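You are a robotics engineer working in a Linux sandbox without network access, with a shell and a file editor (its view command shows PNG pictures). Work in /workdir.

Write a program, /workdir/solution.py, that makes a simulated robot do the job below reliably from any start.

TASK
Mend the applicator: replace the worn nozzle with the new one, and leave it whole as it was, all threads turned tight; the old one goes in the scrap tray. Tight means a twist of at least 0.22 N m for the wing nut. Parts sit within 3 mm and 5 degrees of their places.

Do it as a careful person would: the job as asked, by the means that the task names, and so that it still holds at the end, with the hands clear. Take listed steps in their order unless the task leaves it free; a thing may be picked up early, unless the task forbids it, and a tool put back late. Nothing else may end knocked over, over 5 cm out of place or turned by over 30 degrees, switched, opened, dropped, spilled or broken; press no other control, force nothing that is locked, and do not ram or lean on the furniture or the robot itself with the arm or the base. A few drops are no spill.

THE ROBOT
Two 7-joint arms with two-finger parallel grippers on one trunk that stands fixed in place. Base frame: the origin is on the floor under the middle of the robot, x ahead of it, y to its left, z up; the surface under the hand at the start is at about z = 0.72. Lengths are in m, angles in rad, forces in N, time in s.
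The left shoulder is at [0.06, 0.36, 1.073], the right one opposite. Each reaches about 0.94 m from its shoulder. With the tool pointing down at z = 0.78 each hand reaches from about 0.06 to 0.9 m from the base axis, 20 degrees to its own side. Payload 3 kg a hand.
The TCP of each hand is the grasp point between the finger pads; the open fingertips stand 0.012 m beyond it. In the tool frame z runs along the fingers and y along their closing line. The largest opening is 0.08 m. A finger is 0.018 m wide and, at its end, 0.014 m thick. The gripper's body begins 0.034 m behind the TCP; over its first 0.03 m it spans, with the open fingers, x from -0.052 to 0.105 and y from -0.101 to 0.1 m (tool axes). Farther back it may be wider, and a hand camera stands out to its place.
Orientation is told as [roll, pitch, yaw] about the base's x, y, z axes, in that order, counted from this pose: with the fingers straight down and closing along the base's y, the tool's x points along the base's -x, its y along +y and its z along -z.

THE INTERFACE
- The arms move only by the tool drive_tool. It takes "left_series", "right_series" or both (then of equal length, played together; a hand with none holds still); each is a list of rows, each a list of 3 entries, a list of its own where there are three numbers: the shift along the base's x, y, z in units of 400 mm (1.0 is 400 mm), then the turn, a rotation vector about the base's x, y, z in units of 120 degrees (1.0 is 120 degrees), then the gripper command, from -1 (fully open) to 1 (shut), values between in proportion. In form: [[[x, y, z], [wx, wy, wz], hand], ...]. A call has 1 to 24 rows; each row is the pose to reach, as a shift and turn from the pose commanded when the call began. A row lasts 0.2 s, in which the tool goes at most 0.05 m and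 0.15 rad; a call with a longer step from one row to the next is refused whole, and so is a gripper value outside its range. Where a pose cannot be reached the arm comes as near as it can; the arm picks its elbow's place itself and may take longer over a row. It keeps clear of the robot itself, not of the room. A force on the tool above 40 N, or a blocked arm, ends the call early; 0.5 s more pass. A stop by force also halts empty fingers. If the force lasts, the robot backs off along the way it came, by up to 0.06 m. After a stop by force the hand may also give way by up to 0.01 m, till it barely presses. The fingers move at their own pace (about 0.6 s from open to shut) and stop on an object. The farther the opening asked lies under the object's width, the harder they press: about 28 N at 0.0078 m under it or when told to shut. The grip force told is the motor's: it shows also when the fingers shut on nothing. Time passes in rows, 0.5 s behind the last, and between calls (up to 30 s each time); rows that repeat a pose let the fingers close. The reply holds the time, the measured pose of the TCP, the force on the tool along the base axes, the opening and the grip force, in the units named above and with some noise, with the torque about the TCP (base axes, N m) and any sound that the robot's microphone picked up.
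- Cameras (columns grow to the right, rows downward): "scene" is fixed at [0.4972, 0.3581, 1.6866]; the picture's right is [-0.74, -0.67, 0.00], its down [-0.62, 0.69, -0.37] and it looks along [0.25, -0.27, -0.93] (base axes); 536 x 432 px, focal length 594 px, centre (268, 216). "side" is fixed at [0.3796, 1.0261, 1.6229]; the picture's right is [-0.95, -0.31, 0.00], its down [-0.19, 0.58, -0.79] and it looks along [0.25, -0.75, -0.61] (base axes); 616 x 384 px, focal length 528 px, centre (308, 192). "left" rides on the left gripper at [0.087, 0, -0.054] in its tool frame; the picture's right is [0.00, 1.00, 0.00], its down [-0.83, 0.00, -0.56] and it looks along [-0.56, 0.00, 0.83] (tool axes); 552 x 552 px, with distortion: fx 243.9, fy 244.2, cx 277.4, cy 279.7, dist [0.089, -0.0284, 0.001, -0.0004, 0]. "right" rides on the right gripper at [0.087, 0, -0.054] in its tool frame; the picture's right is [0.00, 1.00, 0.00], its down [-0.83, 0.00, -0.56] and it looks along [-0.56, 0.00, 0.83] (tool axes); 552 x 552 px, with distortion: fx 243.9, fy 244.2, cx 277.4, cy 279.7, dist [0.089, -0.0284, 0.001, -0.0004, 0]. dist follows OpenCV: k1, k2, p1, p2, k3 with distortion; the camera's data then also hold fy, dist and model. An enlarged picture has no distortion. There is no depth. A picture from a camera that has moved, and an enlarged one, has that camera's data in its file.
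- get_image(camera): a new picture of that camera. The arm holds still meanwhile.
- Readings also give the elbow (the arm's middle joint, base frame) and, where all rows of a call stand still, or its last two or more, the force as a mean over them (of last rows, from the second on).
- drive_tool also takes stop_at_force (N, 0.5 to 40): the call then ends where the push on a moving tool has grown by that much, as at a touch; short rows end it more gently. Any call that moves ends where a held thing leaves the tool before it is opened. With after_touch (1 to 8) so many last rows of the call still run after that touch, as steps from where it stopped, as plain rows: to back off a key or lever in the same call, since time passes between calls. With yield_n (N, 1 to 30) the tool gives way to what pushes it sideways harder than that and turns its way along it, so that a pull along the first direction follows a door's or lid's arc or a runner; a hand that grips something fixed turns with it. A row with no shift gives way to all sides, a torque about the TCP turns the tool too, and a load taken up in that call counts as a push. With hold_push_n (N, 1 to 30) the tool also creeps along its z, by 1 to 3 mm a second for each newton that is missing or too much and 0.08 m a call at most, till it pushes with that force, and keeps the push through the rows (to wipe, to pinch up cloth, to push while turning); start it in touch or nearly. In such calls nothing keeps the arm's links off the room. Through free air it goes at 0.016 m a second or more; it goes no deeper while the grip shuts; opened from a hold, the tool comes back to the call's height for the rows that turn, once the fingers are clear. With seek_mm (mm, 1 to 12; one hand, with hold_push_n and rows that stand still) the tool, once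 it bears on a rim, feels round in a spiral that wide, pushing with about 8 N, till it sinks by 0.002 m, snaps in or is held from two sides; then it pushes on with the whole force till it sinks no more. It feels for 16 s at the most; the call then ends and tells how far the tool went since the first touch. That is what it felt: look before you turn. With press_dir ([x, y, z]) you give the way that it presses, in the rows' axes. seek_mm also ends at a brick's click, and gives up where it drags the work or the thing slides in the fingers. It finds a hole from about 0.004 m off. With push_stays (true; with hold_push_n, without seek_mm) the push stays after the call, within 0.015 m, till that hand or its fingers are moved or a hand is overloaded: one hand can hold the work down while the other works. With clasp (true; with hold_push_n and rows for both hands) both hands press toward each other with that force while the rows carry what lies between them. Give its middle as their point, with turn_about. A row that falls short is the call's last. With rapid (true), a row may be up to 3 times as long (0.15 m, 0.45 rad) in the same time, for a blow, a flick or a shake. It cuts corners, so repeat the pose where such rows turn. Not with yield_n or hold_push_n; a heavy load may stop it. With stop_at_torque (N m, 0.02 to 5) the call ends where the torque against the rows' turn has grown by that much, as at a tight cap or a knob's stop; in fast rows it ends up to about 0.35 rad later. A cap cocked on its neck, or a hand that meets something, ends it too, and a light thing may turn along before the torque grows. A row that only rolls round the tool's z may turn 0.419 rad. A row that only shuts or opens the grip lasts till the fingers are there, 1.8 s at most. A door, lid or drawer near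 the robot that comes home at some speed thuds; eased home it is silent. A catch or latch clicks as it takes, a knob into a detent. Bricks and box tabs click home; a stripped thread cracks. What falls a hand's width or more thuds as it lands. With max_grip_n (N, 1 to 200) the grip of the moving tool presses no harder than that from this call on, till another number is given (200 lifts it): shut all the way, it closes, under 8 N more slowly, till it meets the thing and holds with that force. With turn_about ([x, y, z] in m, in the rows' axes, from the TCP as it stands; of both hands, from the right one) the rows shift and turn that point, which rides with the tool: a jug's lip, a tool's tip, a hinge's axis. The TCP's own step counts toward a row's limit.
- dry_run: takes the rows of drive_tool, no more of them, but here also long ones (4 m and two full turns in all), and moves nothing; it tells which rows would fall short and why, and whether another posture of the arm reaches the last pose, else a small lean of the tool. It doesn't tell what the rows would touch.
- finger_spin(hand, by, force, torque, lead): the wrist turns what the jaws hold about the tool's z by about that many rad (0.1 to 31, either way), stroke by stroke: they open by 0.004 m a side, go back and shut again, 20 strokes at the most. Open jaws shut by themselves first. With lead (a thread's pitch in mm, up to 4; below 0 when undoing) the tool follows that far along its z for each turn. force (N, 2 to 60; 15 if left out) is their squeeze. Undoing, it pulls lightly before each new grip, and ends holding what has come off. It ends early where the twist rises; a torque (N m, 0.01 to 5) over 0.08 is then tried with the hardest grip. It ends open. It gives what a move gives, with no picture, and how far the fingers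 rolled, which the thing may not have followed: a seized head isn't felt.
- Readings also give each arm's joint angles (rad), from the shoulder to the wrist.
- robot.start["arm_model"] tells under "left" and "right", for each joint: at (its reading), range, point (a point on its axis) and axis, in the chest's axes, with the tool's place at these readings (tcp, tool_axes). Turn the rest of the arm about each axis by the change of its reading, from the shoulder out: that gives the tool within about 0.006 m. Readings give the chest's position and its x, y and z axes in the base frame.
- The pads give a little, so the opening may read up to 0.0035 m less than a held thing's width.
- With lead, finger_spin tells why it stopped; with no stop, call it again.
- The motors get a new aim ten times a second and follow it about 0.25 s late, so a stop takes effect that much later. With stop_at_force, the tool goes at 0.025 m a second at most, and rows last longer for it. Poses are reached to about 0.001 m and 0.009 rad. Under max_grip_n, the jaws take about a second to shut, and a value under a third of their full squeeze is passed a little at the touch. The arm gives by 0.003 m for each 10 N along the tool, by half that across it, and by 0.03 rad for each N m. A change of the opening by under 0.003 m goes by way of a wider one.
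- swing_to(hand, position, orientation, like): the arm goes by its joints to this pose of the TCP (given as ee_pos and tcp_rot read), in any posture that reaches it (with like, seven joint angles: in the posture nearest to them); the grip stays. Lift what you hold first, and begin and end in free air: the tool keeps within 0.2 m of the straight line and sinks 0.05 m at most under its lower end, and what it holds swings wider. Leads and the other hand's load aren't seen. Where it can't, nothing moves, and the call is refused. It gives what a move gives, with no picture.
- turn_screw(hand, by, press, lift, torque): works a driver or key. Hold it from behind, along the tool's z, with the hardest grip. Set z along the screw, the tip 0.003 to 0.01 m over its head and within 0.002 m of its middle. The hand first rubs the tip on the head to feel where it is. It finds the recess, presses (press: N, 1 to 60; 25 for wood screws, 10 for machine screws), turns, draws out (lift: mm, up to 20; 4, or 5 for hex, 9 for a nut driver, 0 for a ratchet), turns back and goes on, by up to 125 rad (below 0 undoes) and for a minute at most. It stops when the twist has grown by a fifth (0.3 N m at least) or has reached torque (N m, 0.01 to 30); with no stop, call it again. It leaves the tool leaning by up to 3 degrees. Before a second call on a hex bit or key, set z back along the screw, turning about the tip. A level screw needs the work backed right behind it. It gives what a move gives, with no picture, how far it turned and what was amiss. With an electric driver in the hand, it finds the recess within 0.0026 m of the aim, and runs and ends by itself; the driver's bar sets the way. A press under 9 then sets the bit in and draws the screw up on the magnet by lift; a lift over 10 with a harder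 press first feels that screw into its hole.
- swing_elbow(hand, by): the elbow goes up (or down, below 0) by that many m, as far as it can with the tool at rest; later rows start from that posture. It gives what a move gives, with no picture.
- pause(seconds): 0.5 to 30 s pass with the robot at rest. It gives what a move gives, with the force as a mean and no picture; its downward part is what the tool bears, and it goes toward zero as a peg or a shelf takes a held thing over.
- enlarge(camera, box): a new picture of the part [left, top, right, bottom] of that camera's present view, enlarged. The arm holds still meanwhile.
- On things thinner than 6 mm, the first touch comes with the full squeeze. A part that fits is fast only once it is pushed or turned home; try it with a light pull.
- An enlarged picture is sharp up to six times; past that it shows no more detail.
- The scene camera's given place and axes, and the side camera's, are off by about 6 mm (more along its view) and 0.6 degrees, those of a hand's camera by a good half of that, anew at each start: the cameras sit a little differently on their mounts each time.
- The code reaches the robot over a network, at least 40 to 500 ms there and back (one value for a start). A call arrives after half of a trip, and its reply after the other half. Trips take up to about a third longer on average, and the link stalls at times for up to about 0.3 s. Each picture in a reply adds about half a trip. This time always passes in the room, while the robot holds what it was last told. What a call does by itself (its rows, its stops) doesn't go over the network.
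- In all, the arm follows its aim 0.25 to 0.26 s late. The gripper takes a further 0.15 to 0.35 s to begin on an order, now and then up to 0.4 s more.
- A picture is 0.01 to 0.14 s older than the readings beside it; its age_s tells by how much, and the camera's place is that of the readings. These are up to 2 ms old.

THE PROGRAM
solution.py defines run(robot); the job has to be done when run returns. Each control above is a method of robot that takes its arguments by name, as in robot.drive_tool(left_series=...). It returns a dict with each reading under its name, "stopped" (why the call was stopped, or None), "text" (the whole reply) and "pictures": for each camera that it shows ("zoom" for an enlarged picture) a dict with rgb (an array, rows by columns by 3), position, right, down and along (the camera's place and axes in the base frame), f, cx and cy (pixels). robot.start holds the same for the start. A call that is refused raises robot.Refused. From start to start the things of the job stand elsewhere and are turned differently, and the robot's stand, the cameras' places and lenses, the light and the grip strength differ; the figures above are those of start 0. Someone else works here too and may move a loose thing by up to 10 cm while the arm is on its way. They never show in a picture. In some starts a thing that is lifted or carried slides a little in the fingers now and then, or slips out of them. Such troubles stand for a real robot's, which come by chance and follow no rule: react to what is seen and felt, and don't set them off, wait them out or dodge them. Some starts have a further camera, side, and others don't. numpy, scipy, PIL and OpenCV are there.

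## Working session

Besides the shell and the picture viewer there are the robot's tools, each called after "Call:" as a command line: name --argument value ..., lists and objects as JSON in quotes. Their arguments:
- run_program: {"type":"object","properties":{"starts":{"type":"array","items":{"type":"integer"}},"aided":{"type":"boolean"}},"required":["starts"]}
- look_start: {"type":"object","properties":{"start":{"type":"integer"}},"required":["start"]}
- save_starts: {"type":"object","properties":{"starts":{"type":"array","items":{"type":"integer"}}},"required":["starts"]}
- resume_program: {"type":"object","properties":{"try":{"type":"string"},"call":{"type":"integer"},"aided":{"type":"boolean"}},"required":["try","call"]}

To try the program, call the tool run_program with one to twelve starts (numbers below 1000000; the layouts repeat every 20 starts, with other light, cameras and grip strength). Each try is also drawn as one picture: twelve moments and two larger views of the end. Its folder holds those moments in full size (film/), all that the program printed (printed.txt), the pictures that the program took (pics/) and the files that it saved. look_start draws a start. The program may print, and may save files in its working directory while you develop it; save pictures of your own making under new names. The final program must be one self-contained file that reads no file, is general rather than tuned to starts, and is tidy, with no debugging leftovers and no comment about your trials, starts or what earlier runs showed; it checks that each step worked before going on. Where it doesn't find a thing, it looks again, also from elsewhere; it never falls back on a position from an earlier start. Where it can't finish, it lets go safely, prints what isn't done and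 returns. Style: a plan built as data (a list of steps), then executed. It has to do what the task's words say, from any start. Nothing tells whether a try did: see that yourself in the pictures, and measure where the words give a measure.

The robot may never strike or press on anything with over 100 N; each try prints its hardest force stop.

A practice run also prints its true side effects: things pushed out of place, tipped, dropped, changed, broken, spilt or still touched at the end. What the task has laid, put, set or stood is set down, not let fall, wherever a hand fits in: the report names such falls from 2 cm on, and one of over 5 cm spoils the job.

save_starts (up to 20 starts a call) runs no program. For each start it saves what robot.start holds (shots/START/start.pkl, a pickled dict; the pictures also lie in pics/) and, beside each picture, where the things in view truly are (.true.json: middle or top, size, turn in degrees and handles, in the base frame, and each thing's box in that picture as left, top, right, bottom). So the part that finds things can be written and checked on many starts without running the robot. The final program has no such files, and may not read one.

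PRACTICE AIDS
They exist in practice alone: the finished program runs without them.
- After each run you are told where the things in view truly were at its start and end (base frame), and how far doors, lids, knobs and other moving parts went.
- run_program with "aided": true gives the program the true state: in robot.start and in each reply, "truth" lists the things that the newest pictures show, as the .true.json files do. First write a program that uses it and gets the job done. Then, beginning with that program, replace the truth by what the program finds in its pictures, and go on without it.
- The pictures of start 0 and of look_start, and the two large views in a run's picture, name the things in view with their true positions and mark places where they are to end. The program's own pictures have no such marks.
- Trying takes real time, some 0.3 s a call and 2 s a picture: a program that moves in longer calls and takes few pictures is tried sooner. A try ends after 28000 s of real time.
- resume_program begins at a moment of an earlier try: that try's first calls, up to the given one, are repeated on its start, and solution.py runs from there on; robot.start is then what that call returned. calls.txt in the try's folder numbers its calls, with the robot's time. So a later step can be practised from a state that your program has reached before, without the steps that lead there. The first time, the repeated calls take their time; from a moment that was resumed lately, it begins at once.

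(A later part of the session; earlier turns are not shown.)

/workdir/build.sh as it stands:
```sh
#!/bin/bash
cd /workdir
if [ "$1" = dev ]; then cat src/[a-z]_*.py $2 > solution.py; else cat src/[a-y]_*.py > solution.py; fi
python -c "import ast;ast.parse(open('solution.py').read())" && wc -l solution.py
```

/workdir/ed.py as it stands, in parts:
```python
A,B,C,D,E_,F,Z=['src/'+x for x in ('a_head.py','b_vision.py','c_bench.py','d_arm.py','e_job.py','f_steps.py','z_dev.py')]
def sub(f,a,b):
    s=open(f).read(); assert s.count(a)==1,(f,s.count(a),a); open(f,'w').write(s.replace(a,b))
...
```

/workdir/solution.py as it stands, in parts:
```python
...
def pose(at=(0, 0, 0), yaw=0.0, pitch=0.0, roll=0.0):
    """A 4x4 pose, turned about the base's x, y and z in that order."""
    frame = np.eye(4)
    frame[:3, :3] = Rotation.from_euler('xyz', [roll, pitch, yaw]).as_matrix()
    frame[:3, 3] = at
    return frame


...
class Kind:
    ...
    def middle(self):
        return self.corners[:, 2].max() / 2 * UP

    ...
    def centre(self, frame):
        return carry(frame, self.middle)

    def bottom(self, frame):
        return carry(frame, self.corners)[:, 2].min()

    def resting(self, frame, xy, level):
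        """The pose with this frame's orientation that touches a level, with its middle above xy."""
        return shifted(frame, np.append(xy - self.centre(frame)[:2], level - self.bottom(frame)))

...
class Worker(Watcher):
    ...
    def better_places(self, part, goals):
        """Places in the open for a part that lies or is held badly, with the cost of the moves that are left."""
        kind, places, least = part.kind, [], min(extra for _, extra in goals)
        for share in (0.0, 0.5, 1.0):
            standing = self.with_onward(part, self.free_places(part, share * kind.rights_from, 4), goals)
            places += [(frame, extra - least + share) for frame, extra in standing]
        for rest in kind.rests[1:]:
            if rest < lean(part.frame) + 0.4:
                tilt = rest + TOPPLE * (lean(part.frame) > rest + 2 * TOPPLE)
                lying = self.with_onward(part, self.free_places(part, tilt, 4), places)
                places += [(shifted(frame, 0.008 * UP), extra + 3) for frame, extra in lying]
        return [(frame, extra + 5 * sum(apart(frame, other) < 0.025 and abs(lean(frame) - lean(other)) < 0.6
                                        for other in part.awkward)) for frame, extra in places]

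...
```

```bash
cd /workdir && cat src/f_steps.py
```

```text
# ---------------------------------------------------------------- the job

STUD_SIDE = {'left nut': -1, 'right nut': 1}
HUB_WIDTH, NUT_OPENING = 0.017, 0.034
TIGHT = 0.22            # N m, as the task asks
TIGHTEN_TO = 0.65


class Job(Worker):
    """The steps of the plan. Each can be called again after a Trouble."""

    def __init__(self, robot):
        super().__init__(robot)
        self.parts = {name: Part(name, kind) for name, kind in [
            ('clamp plate', CLAMP_PLATE), ('worn nozzle', WORN_NOZZLE), ('new nozzle', NEW_NOZZLE),
            ('left nut', WING_NUT), ('right nut', WING_NUT), ('scrap tray', SCRAP_TRAY)]}
        self.undone = dict.fromkeys(STUD_SIDE, 0.0)  # radians by which each nut stands above its seat
        self.thread = dict.fromkeys(STUD_SIDE, PI)   # radians from each nut's seat to its thread's end, at most
        self.on_stud = set(STUD_SIDE)

    # Getting ready.

    def clear_right_arm(self):
        arm = Arm(self.robot, 'right')
        arm.move(Aim(*(arm.shoulder + (0.29, -0.14, -0.02))))

    def picture_from(self, *aims):
        self.arm.move(*aims, hold=2)
        return self.look()

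    def find_plate(self):
        """Pictures from high above the bench, and the clamp plate's pose in them."""
        views, plain = [], replace(CLAMP_PLATE, creases=())
        height = BENCH_ABOUT + PLATE_SEAT
        for x in (0.58, 0.68, 0.48):
            views += [self.picture_from(Aim(x, y, BENCH_ABOUT + 0.29)) for y in (0.32, 0.12, -0.08)]
            centres = clumps(plain, views, (), between(SPACE[..., 2] - height, -0.009, 0.021))
            for score, plate in best_first(locate(plain, views, (), height, centre, False)[0] for centre in centres):
                if score > 0.48:
                    return views, pose(plate[:3, 3], wrap(heading(plate) + PI / 2, PI) - PI / 2)
        raise Trouble('the applicator is nowhere to be seen')

    def survey(self):
        """Calibrate the camera on the applicator, feel its height, find the parts and map the bench."""
        views, plate = self.find_plate()
        x, y, z = plate[:3, 3]
        self.wood = bench_colour(views, (x, y))
        for view in views:
            view.balance(self.wood)
        high, near = Aim(x, y, z + 0.20), Aim(x, y, z + 0.095)
        views += [self.picture_from(high.but(x=x - 0.04, y=y - 0.2, yaw=-PI / 2)),
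                  self.picture_from(high.but(y=y + 0.05, yaw=-PI / 2))]
        close = [self.picture_from(near.but(yaw=yaw)) for yaw in (-PI / 2, -0.5, 0.5, 1.4)]
        x, y = calibrate(views + close, plate)[0][:2, 3]
        tip = z + NOZZLE_SEAT + 0.061 + 0.012
        self.arm.move(Aim(x, y, tip + 0.025, 1.4), Aim(x, y, tip + 0.025, 1.4, opening=0.0))
        if not self.arm.lower(tip - 0.03):
            raise Trouble('the hand did not feel the nozzle where it was seen')
        plate[2, 3] += self.arm.at.z - tip
        self.arm.move(near.but(yaw=1.4, opening=0.0))
        views += close + [self.picture_from(high.but(yaw=1.4)),
                          self.picture_from(high.but(x=x - 0.04, y=y - 0.2, yaw=1.2))]
        for _ in range(2):
            self.applicator, self.correction = calibrate(views, plate)
            plate = self.applicator
            for view in views:
                view.correct(self.correction)
        self.note_seats()
        for name in ('clamp plate', 'worn nozzle', *STUD_SIDE):
            self.parts[name].frame = self.seats[name].copy()
        for view in views:
            self.mark_known(view)
        for name in STUD_SIDE:
            self.see_wings(self.parts[name], close)
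        if not self.confirm(self.parts['clamp plate'], close):
            raise Trouble('what was taken for the applicator does not look like it')
        self.map_bench(views)

    def map_bench(self, views):
        loose = [self.parts['new nozzle'], self.parts['scrap tray']]
        for part in loose:
            part.frame = None
            found = self.sightings(part, views, self.likely_places(part, views), False)
            part.frame = found[0][1] if found and found[0][0] > SURE else None
        self.bench = Bench(views, self.level, self.solids())
        for part in loose:
            if part.frame is None:
                self.search(part)
                self.bench = Bench(views, self.level, self.solids())

    def note_seats(self):
        socket = shifted(self.applicator, UP * NOZZLE_SEAT)
        self.seats = {'clamp plate': self.applicator, 'worn nozzle': socket, 'new nozzle': socket}
        for name, side in STUD_SIDE.items():
            self.seats[name] = self.applicator @ pose((side * STUD_SPAN, 0, NUT_SEAT))

    def see_wings(self, nut, views):
        """Find which way the wings of a nut on its stud point."""
        frames = [pose(nut.frame[:3, 3], yaw) for yaw in np.arange(0, PI, PI / 24)]
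        nut.frame = max(frames, key=lambda frame: agreement(WING_NUT, frame, views))

    # The nuts.

    def find_nut(self, name):
        """The nut of this name. If it has been lost, look for it and note whether it is on its stud."""
        nut, seat = self.parts[name], self.seats[name]
        if nut.lost:
            self.search(nut)
            if (apart(nut.frame, seat) < 0.004 and lean(nut.frame) < 0.25
                    and 0 < nut.frame[2, 3] - seat[2, 3] + 0.004 < STUD_TOP - NUT_SEAT + 0.003):
                self.on_stud.add(name)
            else:
                self.on_stud.discard(name)
        return nut

    def stroke_ends(self, nut):
        """The hand's yaws between which it turns a nut."""
        high = self.arm.bearing(self.seats[nut.name][:3, 3]) + 1.7
        return high - PI, high

    def nut_aim(self, nut, yaw):
        x, y, z = self.seats[nut.name][:3, 3]
        return Aim(x, y, z + self.undone[nut.name] * THREAD_LEAD + WING_NUT.grip_height, yaw, opening=NUT_OPENING)

    def grip_nut(self, nut, yaw):
        """Take the fingers over the wings to this yaw, and shut them on the hub."""
        arm, goal = self.arm, self.nut_aim(nut, yaw)
        above = goal.raised(0.026)
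        if np.linalg.norm(np.subtract(arm.aim[:3], goal[:3])) < 0.008:
            arm.move(arm.aim.but(opening=NUT_OPENING), above.but(yaw=arm.aim.yaw), above, goal.raised(0.012), goal,
                     goal.but(opening=0.0), turn=0.4)
        else:
            self.travel(above)
            self.see_wings(nut, [self.look()])
            goal = goal.but(yaw=yaw + wrap(heading(nut.frame) - yaw, PI))
            arm.move(goal.raised(0.026))
            self.descend(goal)
            arm.set_opening(0.0)
        if abs(arm.at.opening - HUB_WIDTH) > 0.004:
            nut.lost = True
            raise Trouble(f'the fingers did not close on the hub of the {nut.name}')

    def turn_nut(self, nut, yaw, **how):
        """Turn the gripped nut until the hand has this yaw, following the thread."""
        arm, start = self.arm, self.arm.aim
        stopped = arm.move(start.but(yaw=yaw).raised((yaw - start.yaw) * THREAD_LEAD), **how)
        self.undone[nut.name] += arm.aim.yaw - start.yaw
        nut.frame = pose(self.seats[nut.name][:3, 3] + UP * self.undone[nut.name] * THREAD_LEAD, arm.aim.yaw)
        return stopped

    def feel_stud(self, name):
        """Correct a stud's place by the side force on the hand that grips its nut."""
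        self.seats[name][:2, 3] += np.clip(0.4 * (self.arm.GIVE * self.arm.force)[:2], -0.0004, 0.0004)

    def thread_holds(self):
        """Pull lightly on the gripped nut."""
        before = self.arm.at.z
        self.arm.move(self.arm.aim.raised(0.0035), hold=2)
        return self.arm.at.z - before < 0.0014

    def unscrew(self, name):
        """Turn a nut until it lifts off its stud."""
        nut = self.find_nut(name)
        low, high = self.stroke_ends(nut)
        for _ in range(30):
            if name not in self.on_stud:
                return
            self.grip_nut(nut, low - 0.4 + (heading(nut.frame) - low + 0.4) % PI)
            if self.undone[name] < 0.8:
                self.turn_nut(nut, min(self.arm.aim.yaw + 0.8, high), turn=0.07)
            if self.undone[name] < self.thread[name]:   # else it has been off before, and sits loose
                self.turn_nut(nut, high, turn=0.4, stop_at_torque=0.3)
                self.feel_stud(name)
            if self.thread_holds():
                self.thread[name] = self.undone[name] + PI
                continue
            self.undone[name] = self.thread[name]
            self.on_stud.remove(name)
            self.hold(nut, pose(UP * WING_NUT.grip_height), True)
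            if self.arm.move(self.arm.aim.raised(0.014), step=0.003, stop_at_force=7) and self.arm.force[2] < -2:
                self.held = None
                self.on_stud.add(name)
                self.thread[name] += PI
                self.arm.move(self.nut_aim(nut, self.arm.aim.yaw).but(opening=0.0))
            self.check_hold()
        raise Trouble(f'the {name} does not come off')

    def remove_nut(self, name):
        self.unscrew(name)
        self.put_aside(name)

    def put_on_stud(self, name):
        """Stand a nut on its stud and turn it until a pull shows that the thread has caught."""
        nut = self.find_nut(name)
        low, high = self.stroke_ends(nut)
        if name not in self.on_stud:
            start = self.seats[name][:3, 3] + UP * self.thread[name] * THREAD_LEAD
            places = [(pose(start, high + spin), 0.0) for spin in WING_NUT.spins]
            self.take(nut, places)
            seat = min(places, key=lambda place: abs(self.aim_to_put(place[0]).yaw - high))[0]
            self.push_home(seat, self.applicator[2, 3] + STUD_TOP - start[2], 0.0035)
            self.on_stud.add(name)
        for _ in range(3):
            self.undone[name] = self.thread[name]
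            for _ in range(2):
                self.grip_nut(nut, high + 0.4 - (high + 0.4 - heading(nut.frame)) % PI)
                self.arm.move(self.arm.aim.raised(-0.001))
                self.turn_nut(nut, low, turn=0.3)
            self.arm.move(self.arm.aim.raised(0.001))
            if self.thread_holds():
                return
            self.arm.lower(self.arm.aim.z - 0.006)
        self.on_stud.remove(name)
        raise Trouble(f'the thread of the {name} does not catch')

    def threaded_nut(self, name):
        nut = self.find_nut(name)
        if name not in self.on_stud:
            self.put_on_stud(name)
        return nut

    def leave_nut(self):
        self.arm.set_opening(NUT_OPENING)
        self.back_off()

    def run_down(self, name):
        """Turn a nut nearly down to where it sat, so that the plate stays level."""
        nut = self.threaded_nut(name)
        low, high = self.stroke_ends(nut)
        while self.undone[name] > PI + 0.3:
            self.grip_nut(nut, high + 0.4 - (high + 0.4 - heading(nut.frame)) % PI)
            if self.turn_nut(nut, max(low, self.arm.aim.yaw - self.undone[name] + PI), turn=0.4, stop_at_torque=0.3):
                break
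        self.leave_nut()

    def tighten(self, name):
        """Turn a nut till it resists, then in small steps till it bears a steady twist well above tight."""
        arm, nut = self.arm, self.threaded_nut(name)
        low, high = self.stroke_ends(nut)
        while self.undone[name] > -6 * PI:
            self.grip_nut(nut, high + 0.8 - (high + 0.8 - heading(nut.frame)) % PI)
            resists = self.turn_nut(nut, low, turn=0.07, stop_at_torque=0.4)
            while resists and arm.aim.yaw > low - 0.5:
                self.turn_nut(nut, arm.aim.yaw - 0.07, hold=3)
                if arm.twist > TIGHTEN_TO:
                    print(f'the {name} is tight: it bore {arm.twist:.2f} N m ({TIGHT} asked)')
                    arm.move(arm.aim.but(yaw=arm.aim.yaw + 0.12))
                    self.leave_nut()
                    return
        raise Trouble(f'the {name} does not get tight')

    # The other parts.

    def reserve_room(self):
        """Keep room for the worn nozzle in the tray, and the best bare spot for the plate and the fingers."""
        plate = self.parts['clamp plate']
        self.reserved[self.parts['worn nozzle']] = [turned((0, 0.025), (0.061, 0.025))], self.tray_places(0.01)[0][0]
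        place = self.best_move(plate, usual_grips(CLAMP_PLATE), self.free_places(plate)).place
        self.reserved[plate] = PLATE + [box((-0.01, 0.01), (-0.05, 0.05), (0, 0.012))], place

    def put_aside(self, name):
        part = self.parts[name]
        self.take(part, self.free_places(part))
        self.set_down(self.choose_place(self.free_places(part)))

    def clear_plate(self):
        """Find the plate and, if it lies on or against the applicator, put it aside."""
        plate = self.parts['clamp plate']
        if plate.lost:
            self.search(plate)
        if self.held or plate.kind.centre(plate.frame)[2] > self.level + 0.015:
            self.put_aside(plate.name)

    def tray_places(self, nearest=0.0):
        """Poses for a nozzle in the tray, from its middle toward the arm."""
        at = self.parts['scrap tray'].frame[:3, 3] + UP * TRAY_FLOOR
        bearing = self.arm.bearing(at)
        return [(pose(at - off * np.array([np.cos(bearing), np.sin(bearing), 0]), spin), 12 * off)
                for off in (nearest, 0.012, 0.024) for spin in WORN_NOZZLE.spins]

    def in_tray(self, part):
        x, y, z = carry(inv(self.parts['scrap tray'].frame), part.kind.centre(part.frame))
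        return max(abs(x), abs(y)) < 0.052 and z < 0.04

    def scrap_worn_nozzle(self):
        worn, tray = self.parts['worn nozzle'], self.parts['scrap tray']
        if worn.lost:
            self.search(worn)
        if not self.held and self.in_tray(worn) and sum(apart(worn.frame, old) < 0.06 for old in worn.awkward) > 2:
            print('the worn nozzle fell into the tray and cannot be gripped there; it stays as it lies')
            return
        self.take(worn, self.tray_places(), look=not self.is_seated(worn))
        for _ in range(4):
            if tray.lost:
                self.search(tray)
            planned = tray.frame
            self.travel(self.aim_to_put(self.choose_place(self.tray_places())).raised(0.045))
            tray.lost = not self.confirm(tray, [self.look()])
            if not tray.lost and apart(planned, tray.frame) < 0.01:
                break
        else:
            raise Trouble('the scrap tray does not stay where it was seen')
        self.set_down(self.choose_place(self.tray_places()))
        if not self.in_tray(worn):
            raise Trouble('the worn nozzle is not in the tray')

    def is_seated(self, part):
        off = np.linalg.norm(part.frame[:3, 3] - self.seats[part.name][:3, 3])
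        return not part.lost and part is not self.held and off < 0.003 and lean(part.frame) < np.radians(5)

    def fit_part(self, name, spins, entry):
        """Fetch a part, push it home at one of the (spin, extra cost) pairs and see that it sits there."""
        part, seat = self.parts[name], self.seats[name]
        if part.lost or self.is_seated(part) and not self.examine(part, seat):
            self.search(part)
        if self.is_seated(part):
            return
        places = [(seat @ pose(yaw=spin), extra) for spin, extra in spins]
        self.take(part, places)
        self.push_home(self.choose_place(places), entry, 0.004)
        part.frame = pose(seat[:3, 3], heading(part.frame))
        self.back_off()
        if not (self.confirm(part, [self.look()]) and self.is_seated(part)):
            part.lost = True
            raise Trouble(f'the {name} does not sit in its place')

    def fit_new_nozzle(self):
        self.fit_part('new nozzle', [(spin, 0.0) for spin in NEW_NOZZLE.spins], BODY_TOP - NOZZLE_SEAT)

    def fit_plate(self):
        self.fit_part('clamp plate', [(0.0, 0.0), (PI, 8.0)], NOZZLE_SEAT + 0.061)

    def inspect(self):
        """Measure from all sides how the parts sit."""
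        views = self.views_round(self.applicator[:2, 3], 0.165)
        for name in ('clamp plate', 'new nozzle', *STUD_SIDE):
            part = self.parts[name]
            if part.kind is WING_NUT:
                self.see_wings(part, views)
            seen = self.confirm(part, views, FREE if part.kind is CLAMP_PLATE else SHIFTS)
            off, tilt = np.linalg.norm(part.frame[:3, 3] - self.seats[name][:3, 3]), np.degrees(lean(part.frame))
            if not seen or off > 0.003 or tilt > 5:
                raise Trouble(f'the {name} is not seen in its place')
            print(f'the {name} sits {off * 1000:.1f} mm from its place and leans {tilt:.1f} degrees')

    def look_into_tray(self):
        """See that the worn nozzle is still in the tray; if not, put it there again."""
        worn, tray = self.parts['worn nozzle'], self.parts['scrap tray']
        if not self.held:
            views = self.views_round(tray.frame[:2, 3], 0.15)
            for part in (tray, worn):
                if part.lost or not self.confirm(part, views):
                    self.search(part)
        if self.held or not self.in_tray(worn):
            self.scrap_worn_nozzle()

    # Coming away.

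    def recover(self):
        """After a Trouble: get the hand into free air, with whatever it still holds."""
        arm = self.arm
        if mishap := self.review_hold():
            print(mishap)
        if not self.held:
            if arm.aim.opening == 0 and arm.at.opening > 0.004:     # the fingers may have caught something else
                arm.move(arm.aim, hold=2)
                arm.lower(arm.aim.z - 0.05 * (arm.at.opening > 0.004))
            arm.set_opening(float(np.clip(arm.at.opening + 0.017, NUT_OPENING, 0.08)))
        arm.move(arm.within_reach(arm.aim.raised(0.04)), step=0.005, stop_at_force=15)
        self.check_hold()

    def let_go(self):
        """Put down whatever is held."""
        if self.held:
            try:
                self.set_down(self.choose_place(self.better_places(self.held, self.free_places(self.held))))
            except Trouble:
                if self.held:
                    self.arm.lower(self.level, step=0.004)
                    self.release()

    def withdraw(self):
        arm = self.arm
        arm.move(arm.within_reach(arm.aim.but(z=max(arm.aim.z, arm.home.z - 0.05))), arm.home)


class Step(NamedTuple):
    words: str
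    action: callable
    args: tuple = ()
    repairs: tuple = ()     # steps that set things right again before another attempt


PLATE_ASIDE = Step('put the clamp plate aside', Job.clear_plate)
FIT_NOZZLE = Step('fit the new nozzle', Job.fit_new_nozzle)
PLAN = [
    Step('move the right arm out of the way', Job.clear_right_arm),
    Step('survey the bench', Job.survey),
    Step('find room for the parts', Job.reserve_room),
    Step('unscrew the left nut and put it aside', Job.remove_nut, ('left nut',)),
    Step('unscrew the right nut and put it aside', Job.remove_nut, ('right nut',)),
    PLATE_ASIDE,
    Step('put the worn nozzle in the scrap tray', Job.scrap_worn_nozzle),
    FIT_NOZZLE,
    Step('fit the clamp plate', Job.fit_plate, repairs=(PLATE_ASIDE, FIT_NOZZLE)),
    Step('start the left nut on its stud', Job.put_on_stud, ('left nut',)),
    Step('run the left nut down', Job.run_down, ('left nut',)),
    Step('start the right nut on its stud', Job.put_on_stud, ('right nut',)),
    Step('run the right nut down', Job.run_down, ('right nut',)),
    Step('tighten the right nut', Job.tighten, ('right nut',)),
    Step('tighten the left nut', Job.tighten, ('left nut',)),
    Step('try the right nut again', Job.tighten, ('right nut',)),
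    Step('inspect the applicator', Job.inspect),
    Step('look into the scrap tray', Job.look_into_tray),
]
ATTEMPTS = 7


def carry_out(job, step):
    """Whether the step could be done within a few attempts."""
    for attempt in range(ATTEMPTS):
        try:
            if attempt:
                job.recover()
                if not all(carry_out(job, repair) for repair in step.repairs):
                    return False
            step.action(job, *step.args)
            return True
        except (Trouble, ValueError) as trouble:    # ValueError: a fit or a choice had nothing to work on
            print(f'{step.words}: {trouble}')
    return False


def run(robot):
    job = Job(robot)
    left = list(PLAN)
    while left and carry_out(job, left[0]):
        print(f'done: {left.pop(0).words}')
    if left:
        carry_out(job, Step('let go', Job.recover))
        carry_out(job, Step('put down what is held', Job.let_go))
        print('NOT DONE: ' + '; '.join(step.words for step in left))
    carry_out(job, Step('withdraw the hand', Job.withdraw))
```

```bash
cd /workdir && cat src/d_arm.py; cat ed.py; cat ev.sh; cat brief.sh
```

```text
# ---------------------------------------------------------------- an arm

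class Aim(NamedTuple):
    """A pose of the hand with its opening. The yaw is not wrapped: the wrist cannot go right round."""
    x: float
    y: float
    z: float
    yaw: float = 0.0
    pitch: float = 0.0
    roll: float = 0.0
    opening: float = 0.08

    @property
    def frame(self):
        return pose(self[:3], self.yaw, self.pitch, self.roll)

    def but(self, **changes):
        return self._replace(**changes)

    def raised(self, by):
        return self._replace(z=self.z + by)


class Arm:
    """Moves one hand to absolute aims and keeps track of the pose last commanded."""
    ROWS = 24
    SHORT = 'the hand fell short of its aim'
    GIVE = np.array([0.00015, 0.00015, 0.0003])     # m for each N
    WRIST_MIDDLE, WRIST_PLAY = -0.785, 2.5          # the hand's yaw, counted from the arm's bearing
    UPPER_ARM, FOREARM, REACH = 0.3265, 0.3925, 0.94

    def __init__(self, robot, side):
        self.robot, self.side = robot, side
        start = robot.start
        self.shoulder = np.add(start['chest position'], start['arm_model'][side]['point'][1])
        self.aim, self.home = Aim(0, 0, 0), Aim(*(self.shoulder + (0.45, -0.05, -0.05)))
        self.read(start)
        self.aim, self.first_joints = self.at, self.joints

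    def read(self, reply):
        def reading(name):
            return reply[f'{self.side}_{name}']
        roll, pitch, yaw = reading('tcp_rot')
        yaw = self.aim.yaw + wrap(yaw - self.aim.yaw)
        self.at = Aim(*reading('ee_pos'), yaw, pitch, roll, reading('grip_width'))
        self.joints = np.array(reading('joint angles'))
        self.force = np.array(reading('wrist_force'))
        self.twist = reading('wrist_torque')[2]
        self.stopped = reply['stopped']
        self.emptied = 'left the tool' in (self.stopped or '')

    def bearing(self, at):
        """The direction of a place from the shoulder."""
        return np.arctan2(at[..., 1] - self.shoulder[1], at[..., 0] - self.shoulder[0])

    def aim_for(self, frame, opening):
        roll, pitch, yaw = Rotation.from_matrix(frame[:3, :3]).as_euler('xyz')
        middle = self.bearing(frame[:3, 3]) + self.WRIST_MIDDLE
        return Aim(*frame[:3, 3], middle + wrap(yaw - middle), pitch, roll, opening)

    def wrists(self, frames):
        """Where the wrist is for each of these hand poses: behind the hand, and aside toward the shoulder."""
        axes = frames[:, :3, 2]
        behind = frames[:, :3, 3] + 0.207 * axes
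        aside = np.cross(axes, np.cross(self.shoulder - behind, axes))
        return behind + 0.088 * aside / (np.linalg.norm(aside, axis=1, keepdims=True) + 1e-9)

    def spare_reach(self, frames):
        """How much nearer than its full stretch the arm holds each of these hand poses."""
        return self.UPPER_ARM + self.FOREARM - np.linalg.norm(self.wrists(frames) - self.shoulder, axis=1)

    def wrist_bend(self, frames):
        """By how much the hand points farther back than the forearm does, the elbow being up."""
        span = self.wrists(frames) - self.shoulder
        length, out = np.linalg.norm(span, axis=1), np.linalg.norm(span[:, :2], axis=1)
        cosine = (length ** 2 + self.FOREARM ** 2 - self.UPPER_ARM ** 2) / (2 * self.FOREARM * length)
        dip = np.arctan2(-span[:, 2], out) + np.arccos(np.clip(cosine, -1, 1)) + 0.212
        return PI / 2 + np.arctan2((frames[:, :2, 2] * span[:, :2]).sum(1) / out, frames[:, 2, 2]) - dip

    def within_reach(self, aim):
        """The aim, drawn toward the shoulder if the arm would have to stretch for it."""
        short = max(0.014 - self.spare_reach(aim.frame[None])[0], 0)
        bearing = self.bearing(np.array(aim[:3]))
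        return aim.but(x=aim.x - short * np.cos(bearing), y=aim.y - short * np.sin(bearing))

    def strain(self, frames):
        """How awkward these hand poses are for the arm; from about 10 on they are out of its range."""
        spare = self.spare_reach(frames)
        yaw = np.arctan2(-frames[:, 0, 1], frames[:, 1, 1]) - self.bearing(frames[:, :3, 3])
        return (np.interp(spare, [-0.1, 0.004, 0.010, 0.030], [100, 10, 0.5, 0])
                + 20 * (np.abs(wrap(yaw - self.WRIST_MIDDLE)) > self.WRIST_PLAY) + 0.05 * np.abs(wrap(yaw))
                + np.interp(np.arccos(np.clip(frames[:, 2, 2], -1, 1)), [0, 1.1, 1.25, PI], [0, 1.1, 20, 100])
                + np.interp(self.wrist_bend(frames), [-0.46, -0.42, -0.25], [20, 1, 0]) + 20 * np.abs(frames[:, 2, 1]))

    def move(self, *aims, step=0.04, turn=0.14, hold=0, **guards):
        """Go straight from aim to aim. Returns whether one of the given guards ended the move."""
        path = [np.array(self.aim)]
        for aim in aims:
            start, change = path[-1], np.array(aim) - path[-1]
            count = max(np.linalg.norm(change[:3]) / step, np.abs(change[3:6]).sum() / turn, 1)
            path += [start + change * share for share in np.linspace(0, 1, int(np.ceil(count)) + 1)[1:]]
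        path = path[1:] + [path[-1]] * hold
        for rows in np.array_split(np.array(path), np.ceil(len(path) / self.ROWS)):
            self.drive([Aim(*row) for row in rows], guards)
            if self.stopped == self.SHORT:
                raise OutOfReach(self.SHORT)
            if self.emptied or self.stopped and not guards:
                raise Trouble(f'a move was stopped ({self.stopped})')
            if self.stopped:
                return True
        return False

    def drive(self, aims, guards):
        """One call of drive_tool."""
        origin, spin, rows = self.aim, np.zeros(3), []
        for aim in aims:
            turn = Rotation.from_matrix(aim.frame[:3, :3] @ origin.frame[:3, :3].T).as_rotvec()
            other_way = turn * (1 - 2 * PI / max(np.linalg.norm(turn), 1e-9))
            spin = min(turn, other_way, key=lambda way: np.linalg.norm(way - spin))
            rows.append([(np.subtract(aim[:3], origin[:3]) / 0.4).tolist(), (spin / np.radians(120)).tolist(),
                         float(np.clip(1 - aim.opening / 0.04, -1, 1))])
        self.aim = aims[-1]
        try:
            self.read(self.robot.drive_tool(**{f'{self.side}_series': rows}, **guards))
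        except self.robot.Refused as reason:
            self.aim = origin
            raise Trouble(f'a move was refused ({reason})')
        aim, felt = np.array(self.aim), np.array(self.at.but(opening=self.aim.opening))
        felt[:3] -= self.GIVE * self.force
        if 'hold_push_n' in guards:
            aim[:3] = felt[:3]
        elif self.stopped and 'the measured one' in self.stopped:
            aim = np.array(self.at.but(opening=self.aim.opening))
        elif self.stopped:
            aim = np.where(np.abs(aim - felt) > 0.0015, felt, aim)
        elif np.linalg.norm(felt[:3] - aim[:3]) > 0.006 or np.abs(felt - aim)[3:6].max() > 0.15:
            aim, self.stopped = felt, self.SHORT
        elif np.linalg.norm(self.force) < 3 and abs(self.twist) < 0.15:
            aim += 0.25 * (felt - aim)
        self.aim = Aim(*aim)

    @property
    def wound_up(self):
        """Whether the joints that turn the upper arm have drifted toward their ends."""
        return np.abs(self.joints - self.first_joints)[[0, 2]].max() > 2.0

    def unwind(self, aim):
        """Swing to an aim in free air, in a posture like the first."""
        try:
            reply = self.robot.swing_to(hand=self.side, position=list(aim[:3]), like=self.first_joints.tolist(),
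                                        orientation=[aim.roll, aim.pitch, aim.yaw])
        except self.robot.Refused as reason:
            raise Trouble(f'a swing was refused ({reason})')
        self.aim = aim
        self.read(reply)
        self.aim = self.at.but(opening=aim.opening)

    def set_opening(self, opening):
        self.move(self.aim.but(opening=opening))

    def lower(self, z, step=0.002):
        """Go down to z, or till something is touched. Returns whether it was."""
        return self.move(self.aim.but(z=z), step=step, stop_at_force=4)
A,B,C,D,E_,F,Z=['src/'+x for x in ('a_head.py','b_vision.py','c_bench.py','d_arm.py','e_job.py','f_steps.py','z_dev.py')]
def sub(f,a,b):
    s=open(f).read(); assert s.count(a)==1,(f,s.count(a),a); open(f,'w').write(s.replace(a,b))
def span(f,a,z,b):
    s=open(f).read(); assert s.count(a)==1,(f,s.count(a),a); i=s.index(a); j=s.index(z,i+len(a)); open(f,'w').write(s[:i]+b+s[j:])
#!/bin/bash
# ev.sh run [n] : events without drives
grep -v "  drive\|check_hold  \|picture$\|turn_nut False" runs/$1/log.txt | sed 's/np.float64//g' | cut -c1-${W:-190} | tail -n +${3:-1} | head -${2:-40}
#!/bin/bash
# brief.sh run : troubles, moves, slides, seeks
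for r in "$@"; do echo "## $r $(tail -1 runs/$r/log.txt | cut -c1-14)"; grep "TROUBLE\|MOVED\|passed its limit\|seek_mm\|False.*agree\|spot\|left the\|thud\|crack\|sound\|heard" runs/$r/log.txt | cut -c1-${W:-210}
grep "check_hold\|check_grip" runs/$r/log.txt | python3 -c "
import sys,re
for l in sys.stdin:
    m=re.search(r'lean ([\d.]+) \| err \[([^]]*)\] true yaw \S+ tilt (\d+)',l)
    if m and (max(abs(float(x)) for x in m.group(2).split())>2.5 or abs(float(m.group(1))-int(m.group(3)))>3): print('SLID?',l[:170].rstrip())
"; done
```

```bash
cd /workdir && cp -r src src_v6 && python - <<'E'
from ed import *
sub(E_, """            places += [(frame, extra - least + share) for frame, extra in standing]
""", """            places += [(frame, extra - least + share + 120 * kind.fall(frame)) for frame, extra in standing]
""")
sub(A, """    def resting(self, frame, xy, level):""", """    def fall(self, frame):
        \"\"\"How far its middle sinks as it tips back on its foot from this pose.\"\"\"
        return self.centre(frame)[2] - self.bottom(frame) - self.middle[2]

    def resting(self, frame, xy, level):""")
E
./build.sh && awk 'length>120' solution.py; python - <<'E'
import sys; sys.path.insert(0,'/workdir')
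import solution as s, numpy as np
for k in (s.CLAMP_PLATE,s.WING_NUT,s.NEW_NOZZLE):
    for sh in (0,.5,1):
        t=sh*k.rights_from
        print(k.colour, sh, round(k.fall(s.pose(pitch=t)),4), round(k.fall(s.pose(roll=t)),4))
E
cp solution.py fallback_v4.py
```

```text
1841 solution.py
blue 0 0.0 0.0
blue 0.5 0.0367 0.0127
blue 1 0.0609 0.0199
black 0 0.0 0.0
black 0.5 0.0009 0.0009
black 1 0.0017 0.0017
orange 0 0.0 0.0
orange 0.5 0.0012 0.0012
orange 1 0.0021 0.0021
```

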